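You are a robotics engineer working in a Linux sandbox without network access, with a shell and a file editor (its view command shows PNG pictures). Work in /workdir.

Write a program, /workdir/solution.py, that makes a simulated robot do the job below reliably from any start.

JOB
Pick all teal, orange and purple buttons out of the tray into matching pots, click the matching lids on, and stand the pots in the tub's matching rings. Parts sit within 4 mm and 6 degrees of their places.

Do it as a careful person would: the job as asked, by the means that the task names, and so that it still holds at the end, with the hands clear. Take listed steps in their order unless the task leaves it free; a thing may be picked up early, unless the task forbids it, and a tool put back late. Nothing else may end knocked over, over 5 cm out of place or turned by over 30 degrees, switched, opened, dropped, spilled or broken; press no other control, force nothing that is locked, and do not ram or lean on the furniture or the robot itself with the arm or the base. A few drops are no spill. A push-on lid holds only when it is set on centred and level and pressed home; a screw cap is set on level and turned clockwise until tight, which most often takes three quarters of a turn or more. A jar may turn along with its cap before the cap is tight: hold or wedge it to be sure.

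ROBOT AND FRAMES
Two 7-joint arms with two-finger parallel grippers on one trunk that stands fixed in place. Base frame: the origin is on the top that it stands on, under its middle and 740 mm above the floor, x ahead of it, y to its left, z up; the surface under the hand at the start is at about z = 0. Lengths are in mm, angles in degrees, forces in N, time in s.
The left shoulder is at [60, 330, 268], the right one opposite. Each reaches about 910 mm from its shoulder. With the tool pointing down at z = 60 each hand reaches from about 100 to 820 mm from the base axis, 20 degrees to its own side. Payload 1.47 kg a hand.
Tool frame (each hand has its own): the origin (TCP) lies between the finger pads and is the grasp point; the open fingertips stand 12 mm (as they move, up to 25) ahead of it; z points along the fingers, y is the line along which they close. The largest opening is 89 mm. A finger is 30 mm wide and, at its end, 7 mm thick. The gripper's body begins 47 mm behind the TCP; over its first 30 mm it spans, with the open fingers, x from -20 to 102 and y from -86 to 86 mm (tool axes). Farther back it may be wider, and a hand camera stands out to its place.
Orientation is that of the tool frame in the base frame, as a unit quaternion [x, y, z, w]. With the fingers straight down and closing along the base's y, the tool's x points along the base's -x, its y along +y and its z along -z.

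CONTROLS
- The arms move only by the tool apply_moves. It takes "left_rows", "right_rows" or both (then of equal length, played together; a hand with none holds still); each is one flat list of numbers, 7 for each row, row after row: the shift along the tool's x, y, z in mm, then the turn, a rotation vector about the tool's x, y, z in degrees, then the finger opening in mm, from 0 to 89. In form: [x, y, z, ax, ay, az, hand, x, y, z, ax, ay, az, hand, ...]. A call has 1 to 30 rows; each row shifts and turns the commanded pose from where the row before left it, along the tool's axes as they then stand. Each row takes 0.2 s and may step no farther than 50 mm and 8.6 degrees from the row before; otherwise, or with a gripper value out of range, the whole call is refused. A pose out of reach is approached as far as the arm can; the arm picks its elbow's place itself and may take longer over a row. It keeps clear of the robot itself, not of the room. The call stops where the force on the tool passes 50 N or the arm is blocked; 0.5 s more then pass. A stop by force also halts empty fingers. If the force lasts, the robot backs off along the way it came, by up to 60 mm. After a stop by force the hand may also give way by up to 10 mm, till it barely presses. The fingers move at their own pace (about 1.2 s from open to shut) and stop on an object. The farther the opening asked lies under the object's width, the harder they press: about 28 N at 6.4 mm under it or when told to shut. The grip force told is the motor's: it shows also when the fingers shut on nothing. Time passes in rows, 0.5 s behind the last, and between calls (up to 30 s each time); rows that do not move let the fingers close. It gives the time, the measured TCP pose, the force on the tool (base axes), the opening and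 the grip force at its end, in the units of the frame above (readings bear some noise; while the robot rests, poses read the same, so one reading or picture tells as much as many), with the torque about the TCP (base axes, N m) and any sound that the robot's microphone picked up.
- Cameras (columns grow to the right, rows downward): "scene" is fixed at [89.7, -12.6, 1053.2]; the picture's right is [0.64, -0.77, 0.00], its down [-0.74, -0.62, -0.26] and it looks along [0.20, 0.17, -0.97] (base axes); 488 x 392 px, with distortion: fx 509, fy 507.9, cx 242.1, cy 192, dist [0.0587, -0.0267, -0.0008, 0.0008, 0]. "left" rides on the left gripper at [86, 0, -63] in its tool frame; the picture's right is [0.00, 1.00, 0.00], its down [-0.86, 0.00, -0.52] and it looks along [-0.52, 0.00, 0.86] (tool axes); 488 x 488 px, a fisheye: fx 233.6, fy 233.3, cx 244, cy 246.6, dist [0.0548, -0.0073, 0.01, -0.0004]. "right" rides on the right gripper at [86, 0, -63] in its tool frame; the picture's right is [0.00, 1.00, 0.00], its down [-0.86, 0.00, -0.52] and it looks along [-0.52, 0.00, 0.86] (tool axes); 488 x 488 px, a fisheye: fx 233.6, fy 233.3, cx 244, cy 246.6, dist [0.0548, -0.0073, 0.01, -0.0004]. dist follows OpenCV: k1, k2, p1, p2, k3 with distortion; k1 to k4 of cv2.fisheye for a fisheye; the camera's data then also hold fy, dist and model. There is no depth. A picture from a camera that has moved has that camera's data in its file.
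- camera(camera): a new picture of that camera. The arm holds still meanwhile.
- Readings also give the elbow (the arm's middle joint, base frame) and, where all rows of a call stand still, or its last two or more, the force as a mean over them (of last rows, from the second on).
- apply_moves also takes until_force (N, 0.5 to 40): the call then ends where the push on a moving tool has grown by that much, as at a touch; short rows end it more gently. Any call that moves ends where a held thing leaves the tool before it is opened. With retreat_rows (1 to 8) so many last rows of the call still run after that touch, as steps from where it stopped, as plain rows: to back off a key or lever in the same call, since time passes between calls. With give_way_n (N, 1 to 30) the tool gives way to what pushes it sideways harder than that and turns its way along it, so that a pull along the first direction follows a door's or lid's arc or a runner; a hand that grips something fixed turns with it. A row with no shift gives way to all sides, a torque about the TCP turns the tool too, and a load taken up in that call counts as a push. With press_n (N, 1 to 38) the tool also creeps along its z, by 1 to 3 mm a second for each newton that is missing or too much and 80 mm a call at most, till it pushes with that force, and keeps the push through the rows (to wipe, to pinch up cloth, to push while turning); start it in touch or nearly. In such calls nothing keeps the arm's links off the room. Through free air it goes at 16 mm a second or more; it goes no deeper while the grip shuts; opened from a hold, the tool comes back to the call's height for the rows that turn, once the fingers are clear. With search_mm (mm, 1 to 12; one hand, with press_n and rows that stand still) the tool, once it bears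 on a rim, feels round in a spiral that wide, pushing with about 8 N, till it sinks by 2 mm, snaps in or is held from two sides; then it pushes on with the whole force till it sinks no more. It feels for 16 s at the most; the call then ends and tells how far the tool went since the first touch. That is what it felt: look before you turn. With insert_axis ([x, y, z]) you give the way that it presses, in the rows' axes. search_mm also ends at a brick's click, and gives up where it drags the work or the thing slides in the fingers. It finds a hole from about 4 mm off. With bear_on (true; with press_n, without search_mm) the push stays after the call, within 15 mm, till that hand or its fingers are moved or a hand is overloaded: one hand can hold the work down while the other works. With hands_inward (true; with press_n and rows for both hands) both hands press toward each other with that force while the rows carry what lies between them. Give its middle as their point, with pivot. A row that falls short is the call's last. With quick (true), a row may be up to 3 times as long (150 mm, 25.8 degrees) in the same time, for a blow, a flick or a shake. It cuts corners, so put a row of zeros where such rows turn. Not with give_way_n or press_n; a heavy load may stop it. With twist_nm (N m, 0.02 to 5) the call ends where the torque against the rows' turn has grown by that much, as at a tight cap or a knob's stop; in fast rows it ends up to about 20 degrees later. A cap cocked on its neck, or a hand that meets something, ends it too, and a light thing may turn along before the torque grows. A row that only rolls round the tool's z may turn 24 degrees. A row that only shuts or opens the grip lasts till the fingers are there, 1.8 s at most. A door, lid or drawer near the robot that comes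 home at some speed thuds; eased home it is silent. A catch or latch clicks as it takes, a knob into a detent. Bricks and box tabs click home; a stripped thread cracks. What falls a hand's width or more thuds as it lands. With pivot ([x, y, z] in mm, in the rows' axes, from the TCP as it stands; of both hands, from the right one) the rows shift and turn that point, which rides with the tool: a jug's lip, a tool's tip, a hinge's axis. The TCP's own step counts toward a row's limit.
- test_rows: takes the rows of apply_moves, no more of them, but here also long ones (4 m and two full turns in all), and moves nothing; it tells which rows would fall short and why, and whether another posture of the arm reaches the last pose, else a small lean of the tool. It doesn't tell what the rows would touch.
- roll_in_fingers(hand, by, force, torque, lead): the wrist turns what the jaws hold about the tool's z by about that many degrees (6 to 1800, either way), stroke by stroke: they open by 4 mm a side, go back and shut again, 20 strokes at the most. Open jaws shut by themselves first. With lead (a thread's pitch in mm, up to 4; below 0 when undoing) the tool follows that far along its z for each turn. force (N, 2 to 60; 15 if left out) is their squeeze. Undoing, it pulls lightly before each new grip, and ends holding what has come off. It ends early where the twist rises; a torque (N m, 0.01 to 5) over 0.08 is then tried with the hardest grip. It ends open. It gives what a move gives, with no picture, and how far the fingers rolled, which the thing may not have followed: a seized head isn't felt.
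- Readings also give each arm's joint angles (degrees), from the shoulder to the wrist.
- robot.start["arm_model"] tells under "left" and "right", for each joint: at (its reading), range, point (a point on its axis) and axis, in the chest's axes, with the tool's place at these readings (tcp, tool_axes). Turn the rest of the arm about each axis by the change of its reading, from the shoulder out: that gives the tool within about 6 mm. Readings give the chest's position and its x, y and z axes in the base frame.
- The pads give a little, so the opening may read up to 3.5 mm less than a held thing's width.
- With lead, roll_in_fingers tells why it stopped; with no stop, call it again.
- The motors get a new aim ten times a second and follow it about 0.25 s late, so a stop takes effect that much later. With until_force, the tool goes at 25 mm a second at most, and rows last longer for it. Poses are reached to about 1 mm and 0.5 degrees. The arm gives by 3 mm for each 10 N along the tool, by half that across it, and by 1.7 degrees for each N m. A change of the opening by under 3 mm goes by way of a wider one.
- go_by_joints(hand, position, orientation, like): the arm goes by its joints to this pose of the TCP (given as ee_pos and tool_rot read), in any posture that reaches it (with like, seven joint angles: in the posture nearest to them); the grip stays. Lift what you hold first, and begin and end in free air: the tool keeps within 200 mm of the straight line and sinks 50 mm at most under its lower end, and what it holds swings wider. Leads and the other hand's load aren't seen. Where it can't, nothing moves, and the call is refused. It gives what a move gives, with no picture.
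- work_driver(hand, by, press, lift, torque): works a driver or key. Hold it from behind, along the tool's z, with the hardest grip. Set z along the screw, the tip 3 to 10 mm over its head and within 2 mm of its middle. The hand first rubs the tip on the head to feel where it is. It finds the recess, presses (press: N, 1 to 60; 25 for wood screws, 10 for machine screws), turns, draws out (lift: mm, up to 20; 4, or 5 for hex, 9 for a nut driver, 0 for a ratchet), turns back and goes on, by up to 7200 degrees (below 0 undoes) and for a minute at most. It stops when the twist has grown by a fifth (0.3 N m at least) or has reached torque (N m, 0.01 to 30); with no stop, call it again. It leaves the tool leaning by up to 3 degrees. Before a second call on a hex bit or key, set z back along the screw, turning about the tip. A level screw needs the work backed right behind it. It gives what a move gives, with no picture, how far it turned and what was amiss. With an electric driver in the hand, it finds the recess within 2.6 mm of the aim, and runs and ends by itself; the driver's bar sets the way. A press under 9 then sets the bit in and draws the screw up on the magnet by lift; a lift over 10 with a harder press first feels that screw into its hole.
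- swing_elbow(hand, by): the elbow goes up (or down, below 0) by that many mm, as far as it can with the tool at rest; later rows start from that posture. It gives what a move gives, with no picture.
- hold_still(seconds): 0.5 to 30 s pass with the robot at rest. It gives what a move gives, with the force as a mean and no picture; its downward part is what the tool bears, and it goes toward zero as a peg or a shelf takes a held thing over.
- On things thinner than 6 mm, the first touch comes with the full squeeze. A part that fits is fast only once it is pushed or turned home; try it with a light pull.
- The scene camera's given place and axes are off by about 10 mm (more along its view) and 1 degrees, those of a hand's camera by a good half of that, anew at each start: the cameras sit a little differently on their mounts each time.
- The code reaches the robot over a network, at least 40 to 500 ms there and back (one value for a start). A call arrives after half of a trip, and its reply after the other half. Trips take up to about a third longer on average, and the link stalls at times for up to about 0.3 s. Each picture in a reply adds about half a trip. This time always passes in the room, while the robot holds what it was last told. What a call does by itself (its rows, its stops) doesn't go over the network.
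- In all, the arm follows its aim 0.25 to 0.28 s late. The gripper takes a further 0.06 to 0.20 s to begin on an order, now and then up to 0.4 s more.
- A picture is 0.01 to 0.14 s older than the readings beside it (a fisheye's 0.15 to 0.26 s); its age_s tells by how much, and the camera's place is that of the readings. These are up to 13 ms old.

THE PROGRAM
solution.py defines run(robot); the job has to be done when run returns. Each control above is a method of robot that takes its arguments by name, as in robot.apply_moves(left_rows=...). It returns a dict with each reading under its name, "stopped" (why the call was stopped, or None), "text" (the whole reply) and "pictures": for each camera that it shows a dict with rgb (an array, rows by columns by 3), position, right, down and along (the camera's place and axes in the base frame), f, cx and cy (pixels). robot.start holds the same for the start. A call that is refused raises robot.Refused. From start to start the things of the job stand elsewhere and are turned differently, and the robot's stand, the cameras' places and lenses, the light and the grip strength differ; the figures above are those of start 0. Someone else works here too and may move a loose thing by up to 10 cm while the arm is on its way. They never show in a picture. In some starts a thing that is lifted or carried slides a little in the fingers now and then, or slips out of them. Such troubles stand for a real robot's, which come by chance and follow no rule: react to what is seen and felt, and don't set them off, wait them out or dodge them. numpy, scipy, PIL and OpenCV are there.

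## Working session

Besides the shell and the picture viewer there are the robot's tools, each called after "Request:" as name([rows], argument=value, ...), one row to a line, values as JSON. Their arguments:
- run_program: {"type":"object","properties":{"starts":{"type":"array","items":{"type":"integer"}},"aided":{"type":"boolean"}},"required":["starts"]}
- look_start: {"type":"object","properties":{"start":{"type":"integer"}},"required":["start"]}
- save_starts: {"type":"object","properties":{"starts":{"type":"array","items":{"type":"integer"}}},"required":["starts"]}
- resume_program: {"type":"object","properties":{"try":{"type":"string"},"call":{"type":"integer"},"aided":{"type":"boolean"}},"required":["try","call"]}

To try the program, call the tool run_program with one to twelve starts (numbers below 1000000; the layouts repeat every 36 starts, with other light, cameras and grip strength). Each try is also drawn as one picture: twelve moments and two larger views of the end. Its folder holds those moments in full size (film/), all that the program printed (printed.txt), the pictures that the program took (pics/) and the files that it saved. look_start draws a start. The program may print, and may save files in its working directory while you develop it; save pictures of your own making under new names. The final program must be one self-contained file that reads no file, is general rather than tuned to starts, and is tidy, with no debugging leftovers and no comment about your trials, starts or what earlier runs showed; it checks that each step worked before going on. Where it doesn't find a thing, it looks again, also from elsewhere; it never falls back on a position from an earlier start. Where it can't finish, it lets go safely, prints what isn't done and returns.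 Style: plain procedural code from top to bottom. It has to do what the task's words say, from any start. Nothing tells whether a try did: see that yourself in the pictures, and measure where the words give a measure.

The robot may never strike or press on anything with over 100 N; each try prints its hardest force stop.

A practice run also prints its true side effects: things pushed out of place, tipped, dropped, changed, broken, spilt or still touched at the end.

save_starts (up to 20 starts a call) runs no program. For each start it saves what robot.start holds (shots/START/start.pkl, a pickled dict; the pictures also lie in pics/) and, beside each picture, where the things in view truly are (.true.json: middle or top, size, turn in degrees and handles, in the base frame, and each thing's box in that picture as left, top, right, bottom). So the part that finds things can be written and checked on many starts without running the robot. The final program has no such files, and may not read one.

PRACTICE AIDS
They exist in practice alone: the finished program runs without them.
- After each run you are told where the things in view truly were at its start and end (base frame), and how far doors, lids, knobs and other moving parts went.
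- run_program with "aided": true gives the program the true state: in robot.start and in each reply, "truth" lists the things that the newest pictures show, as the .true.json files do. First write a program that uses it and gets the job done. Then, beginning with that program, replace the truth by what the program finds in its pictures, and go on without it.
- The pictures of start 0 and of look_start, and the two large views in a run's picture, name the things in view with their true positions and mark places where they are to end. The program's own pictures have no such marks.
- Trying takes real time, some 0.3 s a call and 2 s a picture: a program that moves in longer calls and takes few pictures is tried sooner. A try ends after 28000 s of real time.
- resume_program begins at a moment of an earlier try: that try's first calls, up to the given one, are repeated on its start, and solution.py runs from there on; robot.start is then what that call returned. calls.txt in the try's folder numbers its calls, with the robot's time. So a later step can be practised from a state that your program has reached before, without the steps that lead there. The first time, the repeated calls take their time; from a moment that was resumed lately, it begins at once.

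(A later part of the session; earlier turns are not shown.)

View /workdir/tmp/m.png

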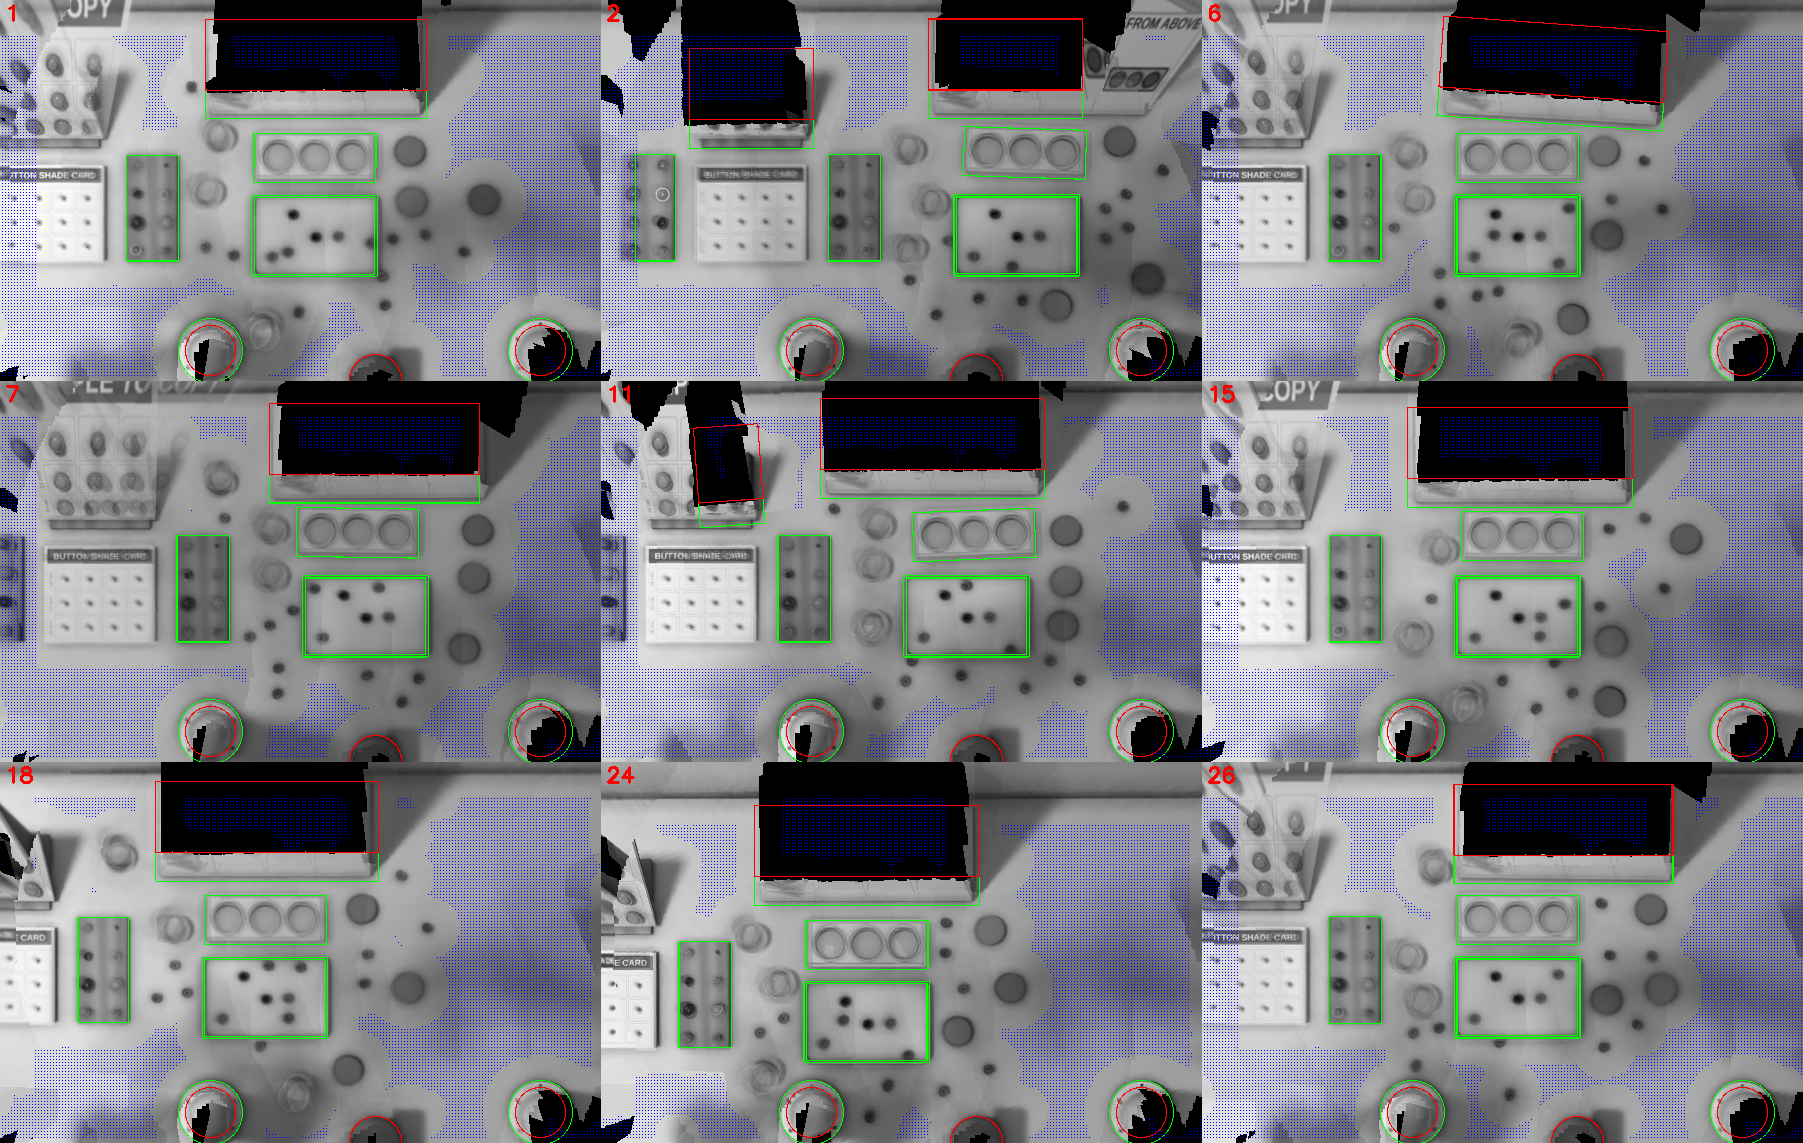

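```bash
cd /workdir && ls && cat src/a_head.py
```

```text
cam.py
data.py
devlib.py
exp1.py
exp2.py
exp3.py
exp4.py
exp5.py
mont.py
offline.py
pics
runs
shots
solution.py
src
start0
tmp
truth.py
up.py
vis0.py
vis1.py
"""Sort buttons into pots, click the lids on and stand the pots in the tub's rings.

Everything is found in pictures of the hand camera, whose mount is first calibrated on the
tub's rings. A pose is [x, y, z, heading, lean]: the heading is the side on which the camera
rides, and a positive lean points the fingers toward that side.
"""
import cv2
import numpy as np
from scipy.optimize import least_squares
from scipy.spatial.transform import Rotation

ORDER = {"teal": 4, "orange": 4, "purple": 3}
# Middle hue, half width of the hue window and usual saturation.
PAINT = {"teal": (166, 16, 0.70), "orange": (28, 11, 0.80), "purple": (255, 22, 0.48),
         "pink": (330, 18, 0.70)}
BASE = {"left": np.array([60.0, 330.0]), "right": np.array([60.0, -330.0])}
BENCH = (10, 690, -520, 680)

# Radius and height of each kind of thing; "closed" is a pot with its lid on.
SIZE = {"button": (9.5, 15), "lid": (29.5, 10.5), "pot": (27, 42), "closed": (29.5, 45.5)}
# Opening on the way in, width when held, and height of the fingertips over the thing's foot.
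GRIP = {"button": (32, 18.6, 1.2), "lid": (73, 58.3, 1.2), "pot": (68, 53.5, 16),
        "closed": (72, 58.3, 29)}
RING_TOP, RING_FLOOR, RING_PITCH = 19, 3, 74
TRAY_HALF, TRAY_TOP, TRAY_FLOOR = (79, 123), 16, 4

state = {}
world = {}


def wrap(angle):
    return (angle + 180) % 360 - 180


def unit(degrees):
    angle = np.radians(degrees)
    return np.stack([np.cos(angle), np.sin(angle)], -1)


def bearing(vector):
    return np.degrees(np.arctan2(vector[..., 1], vector[..., 0]))


def length(vector):
    return np.linalg.norm(vector, axis=-1)


def at_height(xy, z):
    xy = np.asarray(xy, float)
    return np.concatenate([xy, np.broadcast_to(z, xy.shape[:-1])[..., None]], -1)


def grid(x0, x1, y0, y1, step):
    xs, ys = np.arange(x0, x1 + 1e-6, step), np.arange(y0, y1 + 1e-6, step)
    return np.stack(np.meshgrid(xs, ys, indexing="ij"), -1)


def arc(radius, z, step, half=180, middle=0):
    angles = np.arange(0, 360, step) if half == 180 else np.arange(-half, half + 1, step)
    return at_height(radius * unit(middle + angles), z)


# ---------------------------------------------------------------- solids

def solid(xy, top, radius=0, half=(0, 0), turn=0, slope=0):
    """An upright box with rounded corners, whose front may lean back by slope."""
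    return {"xy": np.array(xy, float), "top": top, "radius": radius, "half": half,
            "axes": np.array([unit(turn), unit(turn + 90)]).T, "slope": slope}


def gap_to(solids, points):
    """Distance from each point to the nearest of the solids, at most 60 mm."""
    gap = np.full(points.shape[:-1], 60.0)
    if not gap.size:
        return gap
    flat = points.reshape(-1, 3)
    low, high = flat.min(0), flat.max(0)
    for s in solids:
        away = length(s["xy"] - np.clip(s["xy"], low[:2], high[:2]))
        if away > 60 + s["radius"] + np.hypot(*s["half"]) or low[2] > s["top"] + 60:
            continue
        local = (points[..., :2] - s["xy"]) @ s["axes"]
        u, z = local[..., 0], points[..., 2]
        du = np.maximum(u, s["slope"] * z - u) - s["half"][0]
        dv = np.abs(local[..., 1]) - s["half"][1]
        side = np.hypot(np.maximum(du, 0), np.maximum(dv, 0)) - s["radius"]
        side += np.minimum(np.maximum(du, dv), 0)
        gap = np.minimum(gap, np.maximum(side, z - s["top"]))
    return gap


def tip_ahead(opening):
    return np.interp(opening, [0, 19, 32, 45, 60, 72, 89], [24.6, 25, 25, 23.8, 21.2, 18.3, 12.2])


def box_points(x0, x1, y0, y1, z0, z1, step):
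    lines = [np.linspace(a, b, int(np.ceil((b - a) / step)) + 1)
             for a, b in ((x0, x1), (y0, y1), (z0, z1))]
    points = np.stack(np.meshgrid(*lines), -1).reshape(-1, 3)
    return points[((points == (x0, y0, z0)) | (points == (x1, y1, z1))).any(1)]


def finger_parts(opening):
    """Points on the tip, shank and knuckle of both fingers, in tool axes."""
    y, z = opening / 2, tip_ahead(opening)
    parts = [box_points(-15, 15, y, y + 7, z - 20, z, 7.5),
             box_points(-15, 15, y, y + 13, z - 42, z - 20, 15),
             box_points(-18, 18, y, y + 28, z - 60, z - 42, 18)]
    return parts + [p * (1, -1, 1) for p in parts]


def hand_points(opening):
    """Points on the fingers, knuckles, body, camera and wrist, in tool axes."""
    wide = max(opening / 2 + 42, 66)
    return np.vstack(finger_parts(opening) + [
        box_points(-20, 20, -wide, wide, -77, tip_ahead(opening) - 60, 24),
        box_points(-40, 40, -64, 64, -160, -60, 40),
        box_points(62, 106, -22, 22, -90, -44, 23),
        box_points(-50, 50, -50, 50, -320, -160, 55)])


def thing_points(kind):
    """Points on the outside of a thing, from the middle of its foot."""
    radius, top = SIZE[kind]
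    return np.vstack([arc(radius, 0, 20), arc(radius, top, 20), arc(radius / 2, 0, 90)])
```

```bash
cd /workdir && cat src/b_see.py
```

```text
# ---------------------------------------------------------------- pictures

def mount_view(view, mount):
    """Set a view's camera pose from the reported one and the mount's correction."""
    view["eye"] = view["told_eye"] + view["told_axes"] @ mount[:3]
    view["axes"] = view["told_axes"] @ Rotation.from_rotvec(mount[3:], degrees=True).as_matrix()


def lens(view, angle):
    q, k = np.minimum(angle * angle, 2.0), view["k"]
    return 1 + q * (k[0] + q * (k[1] + q * (k[2] + q * k[3])))


def project(view, points):
    d = (points - view["eye"]) @ view["axes"]
    off = length(d[..., :2]) + 1e-9
    angle = np.arctan2(off, d[..., 2])
    return view["c"] + view["f"] * d[..., :2] * (angle * lens(view, angle) / off)[..., None]


def rays(view, pixels):
    flat = (pixels - view["c"]) / view["f"]
    off = length(flat) + 1e-9
    angle = off
    for _ in range(8):
        angle = off / lens(view, angle)
    return at_height(flat * (np.sin(angle) / off)[..., None], np.cos(angle)) @ view["axes"].T


def on_level(view, pixels, z):
    d = rays(view, pixels)
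    reach = (z - view["eye"][2]) / np.minimum(d[..., 2], -0.05)
    return view["eye"][:2] + d[..., :2] * reach[..., None]


def sample(image, pixels):
    count = pixels.size // 2
    padded = np.zeros((count // 1000 + 1, 1000, 2), np.float32)
    padded.reshape(-1, 2)[:count] = pixels.reshape(-1, 2)
    return cv2.remap(image, padded, None, cv2.INTER_LINEAR).ravel()[:count].reshape(pixels.shape[:-1])


def in_sight(view, pixels):
    return sample(view["clear"], pixels) > 250


def mask_view(view):
    """Mark the pixels that show the bench, not the hand, its load or something tall."""
    rows, cols = view["grey"].shape
    pixels = grid(1.5, cols, 1.5, rows, 4).transpose(1, 0, 2)
    levels = np.arange(50, min(view["eye"][2], 320), 14)[:, None, None]
    tall = [s for s in world["fixed"] if s["top"] > 50]
    hidden = (gap_to(tall, at_height(on_level(view, pixels, levels), levels)) < 0).any(0)
    hidden |= (length(pixels - view["c"]) > 258) | (pixels[..., 1] > 0.83 * rows)
    hidden = cv2.resize(hidden.astype(np.uint8), (cols, rows), interpolation=cv2.INTER_NEAREST)
    for part in view["own"]:
        cv2.fillConvexPoly(hidden, cv2.convexHull(project(view, part).astype(np.int32)), 1)
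    view["clear"] = 255 - 255 * cv2.dilate(hidden, np.ones((9, 9), np.uint8))


def make_view(picture, hand, own):
    """A picture with its camera, and how strongly each pixel bears each paint."""
    rgb = np.asarray(picture["rgb"], np.float32)
    axes = np.array([picture["right"], picture["down"], picture["along"]], float).T
    view = {"hand": hand, "own": own, "told_eye": np.array(picture["position"], float),
            "told_axes": Rotation.from_matrix(axes).as_matrix(), "k": picture["dist"],
            "f": np.array([picture["f"], picture["fy"]]),
            "c": np.array([picture["cx"], picture["cy"]]), "grey": rgb.mean(2)}
    hue = cv2.cvtColor(rgb / 255, cv2.COLOR_RGB2HSV)[..., 0]
    top = rgb.max(2)
    saturation = (top - rgb.min(2)) / (top + 6)
    for colour, (middle, window, usual) in PAINT.items():
        view[colour] = np.clip(2 * (1.3 - np.abs(hue - middle) / window), 0, 1) * saturation / usual
    view["black"] = np.clip((95 - top) / 50, 0, 1) * (saturation < 0.4)
    mount_view(view, world["mount"].get(hand, np.zeros(6)))
    mask_view(view)
    return view


# ---------------------------------------------------------------- finding things

# With x toward the camera: points that a thing's paint covers, and points that it leaves free.
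PATTERN = {
    "button": (np.vstack([arc(2, 8, 120), arc(6, 7, 45)]), arc(17, 7, 30)),
    "lid": (np.vstack([arc(12, 10.5, 60), arc(25, 10.5, 20)]),
            np.vstack([arc(36, 0, 20, 80), arc(36, 10.5, 20, 80, 180)])),
    "closed": (np.vstack([arc(12, 45.5, 60), arc(25, 45.5, 20)]), arc(35, 45.5, 11, 110, 180)),
    "ring": (arc(32.1, RING_TOP, 12), np.vstack([arc(20, RING_TOP, 30), arc(40, RING_TOP, 30)])),
    "pot": (np.vstack([arc(27, 19, 12, 48), arc(27, 31, 12, 48)]),
            np.vstack([arc(27, 6, 12, 48), arc(27, 44, 12, 48)]))}
# One painted point of each kind: how far toward the camera from its middle, and how high.
ANCHOR = {"button": (0, 7), "lid": (0, 10.5), "closed": (0, 45.5), "ring": (32.1, RING_TOP),
          "pot": (27, 31)}
# Arcs of the paint's outline, with 1 where the paint lies inside the arc and -1 where outside.
OUTLINE = {
    "button": [(arc(9.5, 3.5, 10, 80), 1), (arc(9.5, 10, 10, 80, 180), 1)],
    "lid": [(arc(29.3, 0, 5, 80), 1), (arc(29.3, 10.5, 5, 85, 180), 1)],
    "closed": [(arc(29.3, 45.5, 5, 95, 180), 1)],
    "ring": [(arc(34.5, RING_TOP, 6), 1), (arc(29.7, RING_TOP, 6), -1)],
    "pot": [(arc(27, 15, 3, 54), 1), (arc(27, 35, 3, 54), -1)]}


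def facing(view, xy, points, floor):
    toward = view["eye"][:2] - xy
    toward = (toward / (length(toward)[..., None] + 1e-9))[..., None, :]
    across = toward[..., ::-1] * (-1, 1)
    return at_height(xy[..., None, :] + points[:, :1] * toward + points[:, 1:2] * across,
                     points[:, 2] + np.asarray(floor)[..., None])


def match(view, kind, colour, xy, floor=0, share=0.75):
    """How well such a thing at xy fits a view, and the weight that this view deserves there."""
    off = length(view["eye"][:2] - xy)
    slant = np.degrees(np.arctan2(off, view["eye"][2] - ANCHOR[kind][1]))
    seen = (slant < 62) & (slant > (22 if kind == "pot" else -1))
    means = []
    for points in PATTERN[kind]:
        pixels = project(view, facing(view, xy, points, floor))
        ok = in_sight(view, pixels)
        painted = np.clip(2.5 * sample(view[colour], pixels) - 0.6, 0, 1)
        means.append((painted * ok).sum(-1) / np.maximum(ok.sum(-1), 1))
        seen = seen & (ok.mean(-1) > share)
    return means[0] - means[1], seen / np.hypot(off, view["eye"][2])


def agreement(views, kind, colour, xy, floor=0):
    """The views' mean fit of such a thing at xy, and how many of them see that place."""
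    fits, weights = np.array([match(v, kind, colour, xy, floor) for v in views]).swapaxes(0, 1)
    return (fits * weights).sum(0) / (weights.sum(0) + 1e-12), (weights > 0).sum(0)


def peaks(places, scores, least, apart):
    best = []
    for i in np.argsort(-scores):
        if scores[i] < least:
            break
        if all(length(places[i] - xy) > apart for xy, _ in best):
            best.append((places[i], scores[i]))
    return best


def on_bench(xy):
    x, y = xy[..., 0], xy[..., 1]
    return (x > BENCH[0]) & (x < BENCH[1]) & (y > BENCH[2]) & (y < BENCH[3])


def spot(view, kind, colour, least):
    """Places where one view shows such a thing, the best first."""
    pixels = np.argwhere((view[colour] > 0.45) & (view["clear"] > 0))[:, ::-1].astype(float)
    forward, z = ANCHOR[kind]
    xy = on_level(view, pixels, z)
    xy = xy - forward * unit(bearing(view["eye"][:2] - xy))
    xy = 2 * np.unique(np.round(xy[on_bench(xy)] / 2), axis=0)
    if not len(xy):
        return []
    fit, weight = match(view, kind, colour, xy)
    return peaks(xy, fit * (weight > 0), least, 14 if kind == "button" else 30)


def search(views, kind, colour, least):
    """Places where the views agree on such a thing, the best first."""
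    seeds = [hit for view in views for hit in spot(view, kind, colour, 0.4)]
    if not seeds:
        return []
    seeds = peaks(np.array([xy for xy, _ in seeds]), np.array([fit for _, fit in seeds]), 0, 5)
    xy = np.vstack([xy + grid(-4, 4, -4, 4, 2).reshape(-1, 2) for xy, _ in seeds])
    fit, count = agreement(views, kind, colour, xy, floor_under(kind, xy))
    return peaks(xy, fit - 0.1 * (count < min(2, len(views))), least, 14 if kind == "button" else 30)


def edge_points(view, kind, colour, xy, floor, reach):
    """Pixels on the paint's outline near where it is expected: column, row, height, radius."""
    steps = np.arange(-reach - 1, reach + 1.01, 0.25)
    found = []
    for points, side in OUTLINE[kind]:
        radius = length(points[0, :2])
        points = facing(view, xy, points, floor)
        outward = at_height((points[:, :2] - xy) / radius, 0)
        pixels = project(view, points[:, None] + outward[:, None] * steps[:, None])
        paint = sample(view[colour], pixels)
        drop = side * (paint[:, :-8] - paint[:, 8:])
        steepest = drop.max(1, keepdims=True)
        near = np.abs(np.arange(drop.shape[1]) - drop.argmax(1)[:, None]) <= 6
        weight = np.clip(drop - 0.6 * steepest, 0, None) * near
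        off = (weight * steps[4:-4]).sum(1) / (weight.sum(1) + 1e-9)
        ok = in_sight(view, pixels).all(1) & (steepest[:, 0] > 0.2) & (np.abs(off) < reach - 0.3)
        edge = project(view, points + outward * off[:, None])
        found.append(np.c_[edge, points[:, 2], np.full(len(points), radius)][ok])
    return np.vstack(found)


def refine(views, kind, colour, xy, floor=0):
    """The middle of a thing from its outline, and the share of the outline that bears it out."""
    views = [v for v in views if match(v, kind, colour, xy, floor, 0.3)[1] > 0]
    share = 0
    for reach in (5, 2.5):
        edges = [edge_points(v, kind, colour, xy, floor, reach) for v in views]
        if sum(map(len, edges)) < 12:
            return xy, 0
        points = np.vstack([on_level(v, e[:, :2], e[:, 2]) for v, e in zip(views, edges)])
        radii = np.vstack(edges)[:, 3]
        fit = least_squares(lambda c: length(points - c) - radii, xy, loss="cauchy", f_scale=0.8)
        xy = fit.x
        share = (np.abs(fit.fun) < 1.2).sum() / (len(views) * sum(len(p) for p, _ in OUTLINE[kind]))
    return xy, share


def calibrate(views):
    """Fit the camera's mount so that all views agree on the three rings. True if that worked."""
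    hand, sightings, rings = views[0]["hand"], [], []
    for i, colour in enumerate(ORDER):
        hits = [(v, xy) for v in views for xy, _ in spot(v, "ring", colour, 0.45)[:1]]
        if len(hits) < 2:
            return False
        rings.append(np.median([xy for _, xy in hits], axis=0))
        sightings += [(v, i, colour, xy) for v, xy in hits if length(xy - rings[i]) < 30]

    def residuals(x, edges):
        for view in views:
            mount_view(view, x[:6])
        middles = x[6:12].reshape(3, 2)
        spacing = np.sort(length(middles - np.roll(middles, 1, 0))) - RING_PITCH * np.array([1, 1, 2])
        terms = [x[:3] / 20, x[3:6] / 2, np.tile(spacing, 40)]
        for view, i, e in edges:
            off = length(on_level(view, e[:, :2], e[:, 2]) - middles[i]) - e[:, 3]
            scale = 250 / length(view["eye"] - at_height(middles[i], RING_TOP))
            terms.append(off * scale - x[12 + i] * np.sign(e[:, 3] - 32))
        return np.concatenate(terms)

    # The unknowns: the mount, the rings' middles and how much wider each ring's paint looks.
    x = np.r_[world["mount"].get(hand, np.zeros(6)), np.ravel(rings), 0, 0, 0]
    for reach in (4, 2):
        edges = [(v, i, edge_points(v, "ring", colour, xy, 0, reach)) for v, i, colour, xy in sightings]
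        x = least_squares(residuals, x, loss="soft_l1", f_scale=0.4, args=(edges,)).x
        misfit = np.median(np.abs(residuals(x, edges)))
        sightings = [(v, i, colour, x[6 + 2 * i:8 + 2 * i]) for v in views for i, colour in enumerate(ORDER)
                     if match(v, "ring", colour, x[6 + 2 * i:8 + 2 * i])[1] > 0]
    log("calibrate", hand, x[:6].round(1), "misfit", round(misfit, 2), len(sightings))  #D
    if misfit > 0.5:
        return False
    world["mount"][hand] = x[:6]
    world["rings"] = dict(zip(ORDER, x[6:12].reshape(3, 2)))
    return True


# ---------------------------------------------------------------- the room

def feature_cloud(views):
    """Points in space on which at least three views agree."""
    sift, features, cloud = cv2.SIFT_create(contrastThreshold=0.015, edgeThreshold=12), [], []
    for view in views:
        large = cv2.resize(view["grey"].astype(np.uint8), None, fx=2, fy=2, interpolation=cv2.INTER_CUBIC)
        keys, marks = sift.detectAndCompute(large, cv2.resize(view["clear"], large.shape[::-1]))
        if len(keys) > 5:
            pixels = np.array([key.pt for key in keys]) / 2 - 0.375
            features.append((view["eye"], rays(view, pixels), np.sqrt(marks / marks.sum(1, keepdims=True))))
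    for eye, own, own_marks in features:
        depths = []
        for other_eye, other, other_marks in features:
            shift = other_eye - eye
            if not 30 < length(shift) < 330:
                continue
            normal = np.cross(shift, own)
            likeness = own_marks @ other_marks.T
            on_line = likeness * (np.abs(normal @ other.T) < 0.006 * length(normal)[:, None])
            partner = other[on_line.argmax(1)]
            cosine = (own * partner).sum(1)
            depth = (own @ shift - cosine * (partner @ shift)) / (1 - cosine ** 2 + 1e-9)
            ok = (on_line.max(1) > np.maximum(0.85, likeness.max(1) - 0.03)) & (depth > 60) & (cosine < 0.99)
            depths.append(np.where(ok, depth, np.nan))
        if len(depths) > 1:
            depths = np.sort(np.array(depths).T, 1)
            same = np.diff(depths, axis=1) < 0.03 * depths[:, 1:]
            depth = depths[np.arange(len(own)), same.argmax(1)]
            cloud.append((eye + own * depth[:, None])[same.any(1)])
    return np.vstack(cloud + [np.zeros((0, 3))])


def find_panels(views):
    """Cards and stands that lean back from the robot, as solids."""
    cloud = feature_cloud(views)
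    cloud = cloud[(cloud[:, 2] > 28) & (cloud[:, 2] < 300) & (cloud[:, 0] < BENCH[1])]
    cloud = cloud[cloud[:, 0] > np.mean([xy[0] for xy in world["rings"].values()])]
    panels = []
    while len(cloud) >= 20 and len(panels) < 3:
        best = (0,)
        for turn in np.arange(-30, 31, 2):
            for slope in np.arange(0.1, 0.7, 0.04):
                foot = np.sort(cloud[:, :2] @ unit(turn) - slope * cloud[:, 2])
                count = np.searchsorted(foot, foot + 8) - np.arange(len(foot))
                best = max(best, (count.max() - abs(turn) / 10, turn, slope, foot[count.argmax()] + 4))
        _, turn, slope, foot = best
        depth = cloud[:, :2] @ unit(turn) - slope * cloud[:, 2] - foot
        along = cloud[:, :2] @ unit(turn + 90)
        runs = np.sort(along[np.abs(depth) < 5])
        runs = runs[np.searchsorted(runs, runs + 20) - np.searchsorted(runs, runs - 20) > 3]
        run = max(np.split(runs, np.flatnonzero(np.diff(runs) > 90) + 1), key=len)
        if len(run) < 20:
            break
        left, right = run[-1] + 22, run[0] - 22
        middle = (foot + 95) * unit(turn) + (left + right) / 2 * unit(turn + 90)
        panels.append(solid(middle, 280, 0, (100, (left - right) / 2), turn, slope))
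        log("panel", len(run), "turn", turn, "slope", round(slope, 2), "foot", round(foot), round(right), round(left))  #D
        cloud = cloud[(along > left + 20) | (along < right - 20)]
    return panels


def overhead(views, places, z, feature):
    """The weighted mean over the views of a feature, on a grid of places at height z."""
    total, weights = 0, 1e-12
    for view in views:
        pixels = project(view, at_height(places, z))
        ok = cv2.erode(in_sight(view, pixels).astype(np.uint8), np.ones((9, 9), np.uint8))
        weight = ok / (1 + (length(places - view["eye"][:2]) / 250) ** 4)
        total, weights = total + weight * feature(view, pixels), weights + weight
    return (total / weights).astype(np.float32)


def ridges(view, pixels):
    shade = np.log(sample(view["grey"], pixels) + 20)
    return np.clip(shade - cv2.GaussianBlur(shade, (0, 0), 2.5), -0.12, 0.12)


def map_room(views):
    """Find what stays where it is: tall panels, wooden sample boards, the tray and clutter."""
    world["fixed"] += find_panels(views)
    for view in views:
        mask_view(view)
    step = 1.5
    places = grid(*BENCH, step)
    wood = overhead(views, places, 10, lambda view, pixels: sample(view["orange"], pixels)) > 0.33
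    wood = cv2.morphologyEx(wood.astype(np.uint8), cv2.MORPH_OPEN, np.ones((9, 9), np.uint8))
    for contour in cv2.findContours(wood, cv2.RETR_EXTERNAL, cv2.CHAIN_APPROX_NONE)[0]:
        outline = places[contour[:, 0, 1], contour[:, 0, 0]].astype(np.float32)
        middle, size, turn = cv2.minAreaRect(outline)
        if max(size) > 130 and min(size) > 40:
            world["fixed"].append(solid(middle, 24, 2, np.array(size) / 2, turn))
            log("board", np.round(middle), np.round(size), round(turn))  #D
    ridge = overhead(views, places, TRAY_TOP - 1, ridges)
    best = (-1,)
    for turn in np.arange(-90, 90, 1.5):
        rim = solid((0, 0), 99, 10, np.array(TRAY_HALF) - 10, turn)
        kernel = np.abs(gap_to([rim], at_height(grid(-150, 150, -150, 150, step), 0))) < 1.3
        fit = cv2.filter2D(ridge, -1, kernel.astype(np.float32) / kernel.sum(), borderType=cv2.BORDER_CONSTANT)
        best = max(best, (fit.max(), turn, fit.argmax()))
    world["tray"] = solid(places.reshape(-1, 2)[best[2]], TRAY_TOP, 0, TRAY_HALF, best[1])
    log("tray", world["tray"]["xy"], best[:2])  #D
    busy = cv2.blur(overhead(views, places, 5, lambda v, p: np.abs(ridges(v, p))), (5, 5)) > 0.022
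    world["places"] = places[::4, ::4]
    world["plain"] = step * cv2.distanceTransform(1 - busy.astype(np.uint8), cv2.DIST_L2, 5)[::4, ::4]


def tub():
    ends = sorted(world["rings"].values(), key=lambda xy: xy[1])
    return solid(np.mean(ends, 0), 24, 0, (122, 49), bearing(ends[2] - ends[0]))


def floor_under(kind, xy):
    """The height of the surface on which such a thing at xy stands."""
    points = at_height(xy, 0)
    floor = np.zeros(points.shape[:-1])
    if kind != "ring" and "tray" in world:
        floor += TRAY_FLOOR * (gap_to([world["tray"]], points) < 0)
        in_ring = np.min([length(xy - ring) for ring in world["rings"].values()], 0) < 22
        floor += np.where(in_ring, RING_FLOOR, RING_TOP) * (gap_to([tub()], points) < 0)
    return floor


def obstacles(*spared):
    """All solids on the bench, but for the spared things."""
    tray = world["tray"]
    turn = bearing(tray["axes"][:, 0])
    solids = world["fixed"] + [tub()]
    for side, (far, wide) in enumerate([TRAY_HALF, TRAY_HALF[::-1]] * 2):
        way = turn + 90 * side
        solids.append(solid(tray["xy"] + far * unit(way), TRAY_TOP, 2.5, (0, wide), way))
    for thing in world["things"]:
        if not any(thing is other for other in spared):
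            radius, top = SIZE[thing["kind"]]
            solids.append(solid(thing["xy"], floor_under(thing["kind"], thing["xy"]) + top, radius))
    return solids
```

```bash
cd /workdir && cat devlib.py && cat exp5.py && cat offline.py data.py truth.py && cat tmp/a.py
```

```text
import numpy as np, cv2, pickle, os, sys, time, re
from scipy.spatial.transform import Rotation as Rot
ST={}; CMD={}
BASE={'left':np.array([60.,330,0]),'right':np.array([60.,-330,0])}
SG={'left':-1,'right':1}
def wrap(a): return (a+180)%360-180
def upd(r):
    for k,v in r.items():
        if k not in('pictures','text'): ST[k]=v
    return r
def pose(h): return np.array(ST[h+'_ee_pos'],float),Rot.from_quat(ST[h+'_tool_rot']).as_matrix()
# q = r, phi, z, rel, lean outward, lean sideways
def q2p(h,q):
    r,phi,z,rel,lo,ls=q; Z=Rot.from_euler('z',phi,degrees=True)
    R=(Z*Rot.from_rotvec([ls,-lo,0],degrees=True)*Rot.from_euler('z',rel+180,degrees=True)).as_matrix()@np.diag([-1.,1,-1])
    return BASE[h]+Z.apply([r,0,z]),R
def xy(h,x,y,z,yaw=None,rel=0,lo=0,ls=0):
    d=np.array([x,y,0])-BASE[h]; phi=np.degrees(np.arctan2(d[1],d[0]))
    return np.array([np.hypot(d[0],d[1]),phi,z,rel if yaw is None else wrap(yaw-phi-180),lo,ls])
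def rows_q(h,q0,q1,g,step=45,astep=8):
    n=1
    while True:
        P=[q2p(h,q0+(q1-q0)*i/n) for i in range(n+1)]
        rows=[list(a[1].T@(b[0]-a[0]))+list(Rot.from_matrix(a[1].T@b[1]).as_rotvec(degrees=True))+[g] for a,b in zip(P,P[1:])]
        A=np.array(rows)
        if np.linalg.norm(A[:,:3],axis=1).max()<=step+1e-6 and np.linalg.norm(A[:,3:6],axis=1).max()<=astep+1e-6: return rows
        n+=1
def flat(r): return [float(x) for q in r for x in q]
def rep(h,r,tag):
    upd(r); p,R=q2p(h,CMD[h]); p1,R1=pose(h)
    print(tag,h[0],np.round(p).astype(int),'err',np.round(p1-p,1),np.round(Rot.from_matrix(R.T@R1).as_rotvec(degrees=True),1),'w',r[h+'_gripper_width'],'Fz',r[h+'_force'][2],'t',r['time_s'],[int(a) for a in r[h+'_joint angles']],[int(a) for a in r[h+'_elbow']])
    ex=[l for l in r['text'].split('\n') if not l.startswith(('left_','right_','chest','time_s')) and 'joints allow' not in l]
    if ex: print('    ',ex)
def mq(robot,h,q,g,step=45,still=0,**k):
    q=np.array(q,float); rows=rows_q(h,CMD[h],q,g,step)+[[0]*6+[g]]*still
    t=robot.test_rows(**{h+'_rows':flat(rows_q(h,CMD[h],q,g,100,25))})['text']
    if 'every row' not in t: print('SKIP',h,q,t); return None
    for i in range(0,len(rows),30):
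        r=upd(robot.apply_moves(**{h+'_rows':flat(rows[i:i+30])},**k))
    CMD[h]=q; rep(h,r,'mq')
    if r['stopped']:
        p,R=pose(h); n=xy(h,*p); CMD[h][:3]=n[:3]
    return r
def home(robot,h,q):
    p,R=q2p(h,q); s=SG[h]
    r=robot.go_by_joints(hand=h,position=list(p),orientation=list(Rot.from_matrix(R).as_quat()),like=[s*q[1],-20,0,125,0,75,-s*q[3]])
    CMD[h]=np.array(q,float); rep(h,r,'home')
def short(t):
    m=re.search(r'\(row (\d+): ([^;]*)',t); return (int(m[1]),m[2][:24]) if m else (99,'')
def mv(robot,h,d,g,n=1,still=0,**k):
    # straight base-frame shift
    p,R=q2p(h,CMD[h]); d=np.array(d,float); n=max(n,int(np.ceil(np.linalg.norm(d)/45)))
    rows=[list(R.T@d/n)+[0,0,0,g]]*n+[[0]*6+[g]]*still
    r=upd(robot.apply_moves(**{h+'_rows':flat(rows)},**k))
    q=CMD[h]; yaw=q[3]+q[1]+180; p=p+d
    if r['stopped'] or k: p=pose(h)[0]
    q2=xy(h,*p,yaw=yaw); q2[3]=q[3]+wrap(q2[3]-q[3]); CMD[h]=q2; rep(h,r,'mv'); return r
def fix(robot,h,p,g):
    for i in range(3):
        e=np.array(p)-pose(h)[0]
        if np.linalg.norm(e)<0.8: break
        mv(robot,h,e,g,still=1)
def grip(robot,h,g):
    r=upd(robot.apply_moves(**{h+'_rows':[0,0,0,0,0,0,g]})); rep(h,r,'grip'); print('   gf',r[h+'_gripper_force']); return r
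def begin(robot):
    upd(robot.start)
    for h in('left','right'):
        p,R=pose(h); q=xy(h,*p,yaw=0); q[3]=abs(q[3])*np.sign(-SG[h]*ST[h+'_joint angles'][6]); CMD[h]=q
        q=q.copy(); q[0]=min(q[0],440) if h=='left' or q[1]<0 else 440; q[2]=330; mq(robot,h,q,89)
        q=CMD[h].copy(); q[3]=np.sign(q[3])*110; home(robot,h,q)
    home(robot,'right',[430,-5,380,60,0,0]); mq(robot,'right',[300,-5,400,0,0,0],89)
def tr(r,key):
    for t in r.get('truth',[]):
        if key in t['name']: print('      T',t['name'],t['centre'],t['tilt'],t['foot_top_z'])
def resume(robot):
    upd(robot.start)
    for h in('left','right'):
        p,R=pose(h); yaw=np.degrees(np.arctan2(-R[1,0],-R[0,0])); CMD[h]=xy(h,*p,yaw=yaw)
def where(robot,h,key):
    r=robot.camera(camera=h)
    for t in r['truth']:
        if key in t['name']: return np.array(t['centre']),t
    return None,None
def snd(r): return [l for l in r['text'].split('\n') if not l.startswith(('left_','right_','chest','time_s')) and 'joints allow' not in l]
sys.stdout=open('log.txt','w')
def run(robot):
    upd(robot.start)
    for h in('left','right'):
        p,R=pose(h); q=xy(h,*p,yaw=0); q[3]=abs(q[3])*np.sign(-SG[h]*ST[h+'_joint angles'][6]); CMD[h]=q
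        q=q.copy(); q[0]=min(q[0],440) if h=='left' or q[1]<0 else 440; q[2]=340; mq(robot,h,q,89)
        q=CMD[h].copy(); q[3]=65; home(robot,h,q)
    home(robot,'right',[430,-5,400,0,0,0]); mq(robot,'right',[220,-5,520,0,0,0],89)
    h='left'
    V=[(400,y,240,-90) for y in(500,360,220,80,-60)]+[(380,-190,240,-100)]+[(230,-230,240,90)]+[(250,y,240,90) for y in(-90,50,190)]+[(280,330,240,90),(250,470,240,90)]
    for x,y,z,yaw in V:
        mq(robot,h,xy(h,x,y,z,yaw=yaw),89,still=1); robot.camera(camera=h)
    sys.stdout.flush()
import sys,time,pickle,glob; sys.path.insert(0,'/workdir')
from data import *; from truth import things
def log(*a): print('   ',*a)
for f in('a_head','b_see'): exec(compile(open(f'/workdir/src/{f}.py').read(),f,'exec'))
def reset():
    world.clear(); world.update(mount={},things=[],fixed=[solid(BASE['left'],400,50),solid(BASE['left'],10,64),solid(BASE['right'],400,50),solid(BASE['right'],10,64),solid((0,0),1000,52)])
def offview(p,opening=89):
    A=np.array([p['right'],p['down'],p['along']]).T; c,s=0.8548,0.519
    R=A@np.array([[0,-c,-s],[1,0,0],[0,-s,c]]).T; t=p['position']-R@[86,0,-63]
    return make_view(p,p['hand'],[t+q@R.T for q in finger_parts(opening)])
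import glob,os,numpy as np
from cam import loadpic
RUNS={int(d.split('start')[1]):d for d in sorted(glob.glob('/workdir/runs/009_start*'))+['/workdir/runs/008_start18']}
def views(d):
    V=[]
    for f in sorted(glob.glob(d+'/pics/*.png')):
        b=os.path.basename(f)
        if 'scene' in b or b.startswith('000'): continue
        p=loadpic(f[:-4]); p['hand']='left' if 'left' in b else 'right'; p['name']=b[:-4]; V.append(p)
    return V
NEW={int(d.split('start')[1]):d for d in sorted(glob.glob('/workdir/runs/015_start*'))}
import json,pickle,numpy as np
def things(s):
    T={}
    for c in ['scene','left','right']:
        for t in json.load(open(f'/workdir/shots/{s}/pics/000_{c}.true.json'))['things']:
            T[(t['name'],tuple(t['centre']))]=t
    return list(T.values())
def start(s): return pickle.load(open(f'/workdir/shots/{s}/start.pkl','rb'))
exec(open('/workdir/offline.py').read())
ims=[]
for s,d in sorted(NEW.items()):
    t0=time.time(); reset(); print(s)
    V=[offview(p) for p in views(d)]; calibrate(V); t1=time.time(); map_room(V); t2=time.time()
    G=grid(0,760,-450,750,2)[::-1,::-1]; im=np.dstack([overhead(V,G,5,lambda v,p:sample(v['grey'],p))]*3).astype(np.uint8)
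    for z,col in((1,(0,255,0)),(100,(0,0,255))): im[np.abs(gap_to(obstacles(),at_height(G,z)))<1.1]=col
    for p in world['places'][world['plain']>45]: im[int((760-p[0])/2),int((750-p[1])/2)%600]=(255,0,0)
    T=things(s); out=''
    for kind,key,least in(('button',' coat button',0.55),('pot',' button pot',0.4),('lid',' snap lid',0.5)):
        S=[1];F=[]
        for c in ORDER:
            P=[t['centre'] for t in T if t['name']==c+key]
            for xy,sc in search(V,kind,c,least):
                if gap_to(world['fixed'],at_height(xy,5))<0: continue
                if any(length(xy-p[:2])<10 for p in P): S.append(sc)
                else: F.append('%s(%d,%d)%.2f'%(c[0],*xy,sc))
        out+='%s %d min %.2f %s | '%(kind,len(S)-1,min(S),' '.join(F))
    print('   ',out,[len(search(V,'button',c,0.6)) for c in('pink','black')],'t %.1f %.1f %.1f'%(t1-t0,t2-t1,time.time()-t2))
    cv2.putText(im,str(s),(5,20),0,0.7,(0,0,255),2); ims.append(im)
cv2.imwrite('tmp/m.png',np.vstack([np.hstack(ims[i:i+3]) for i in range(0,9,3)]))
```

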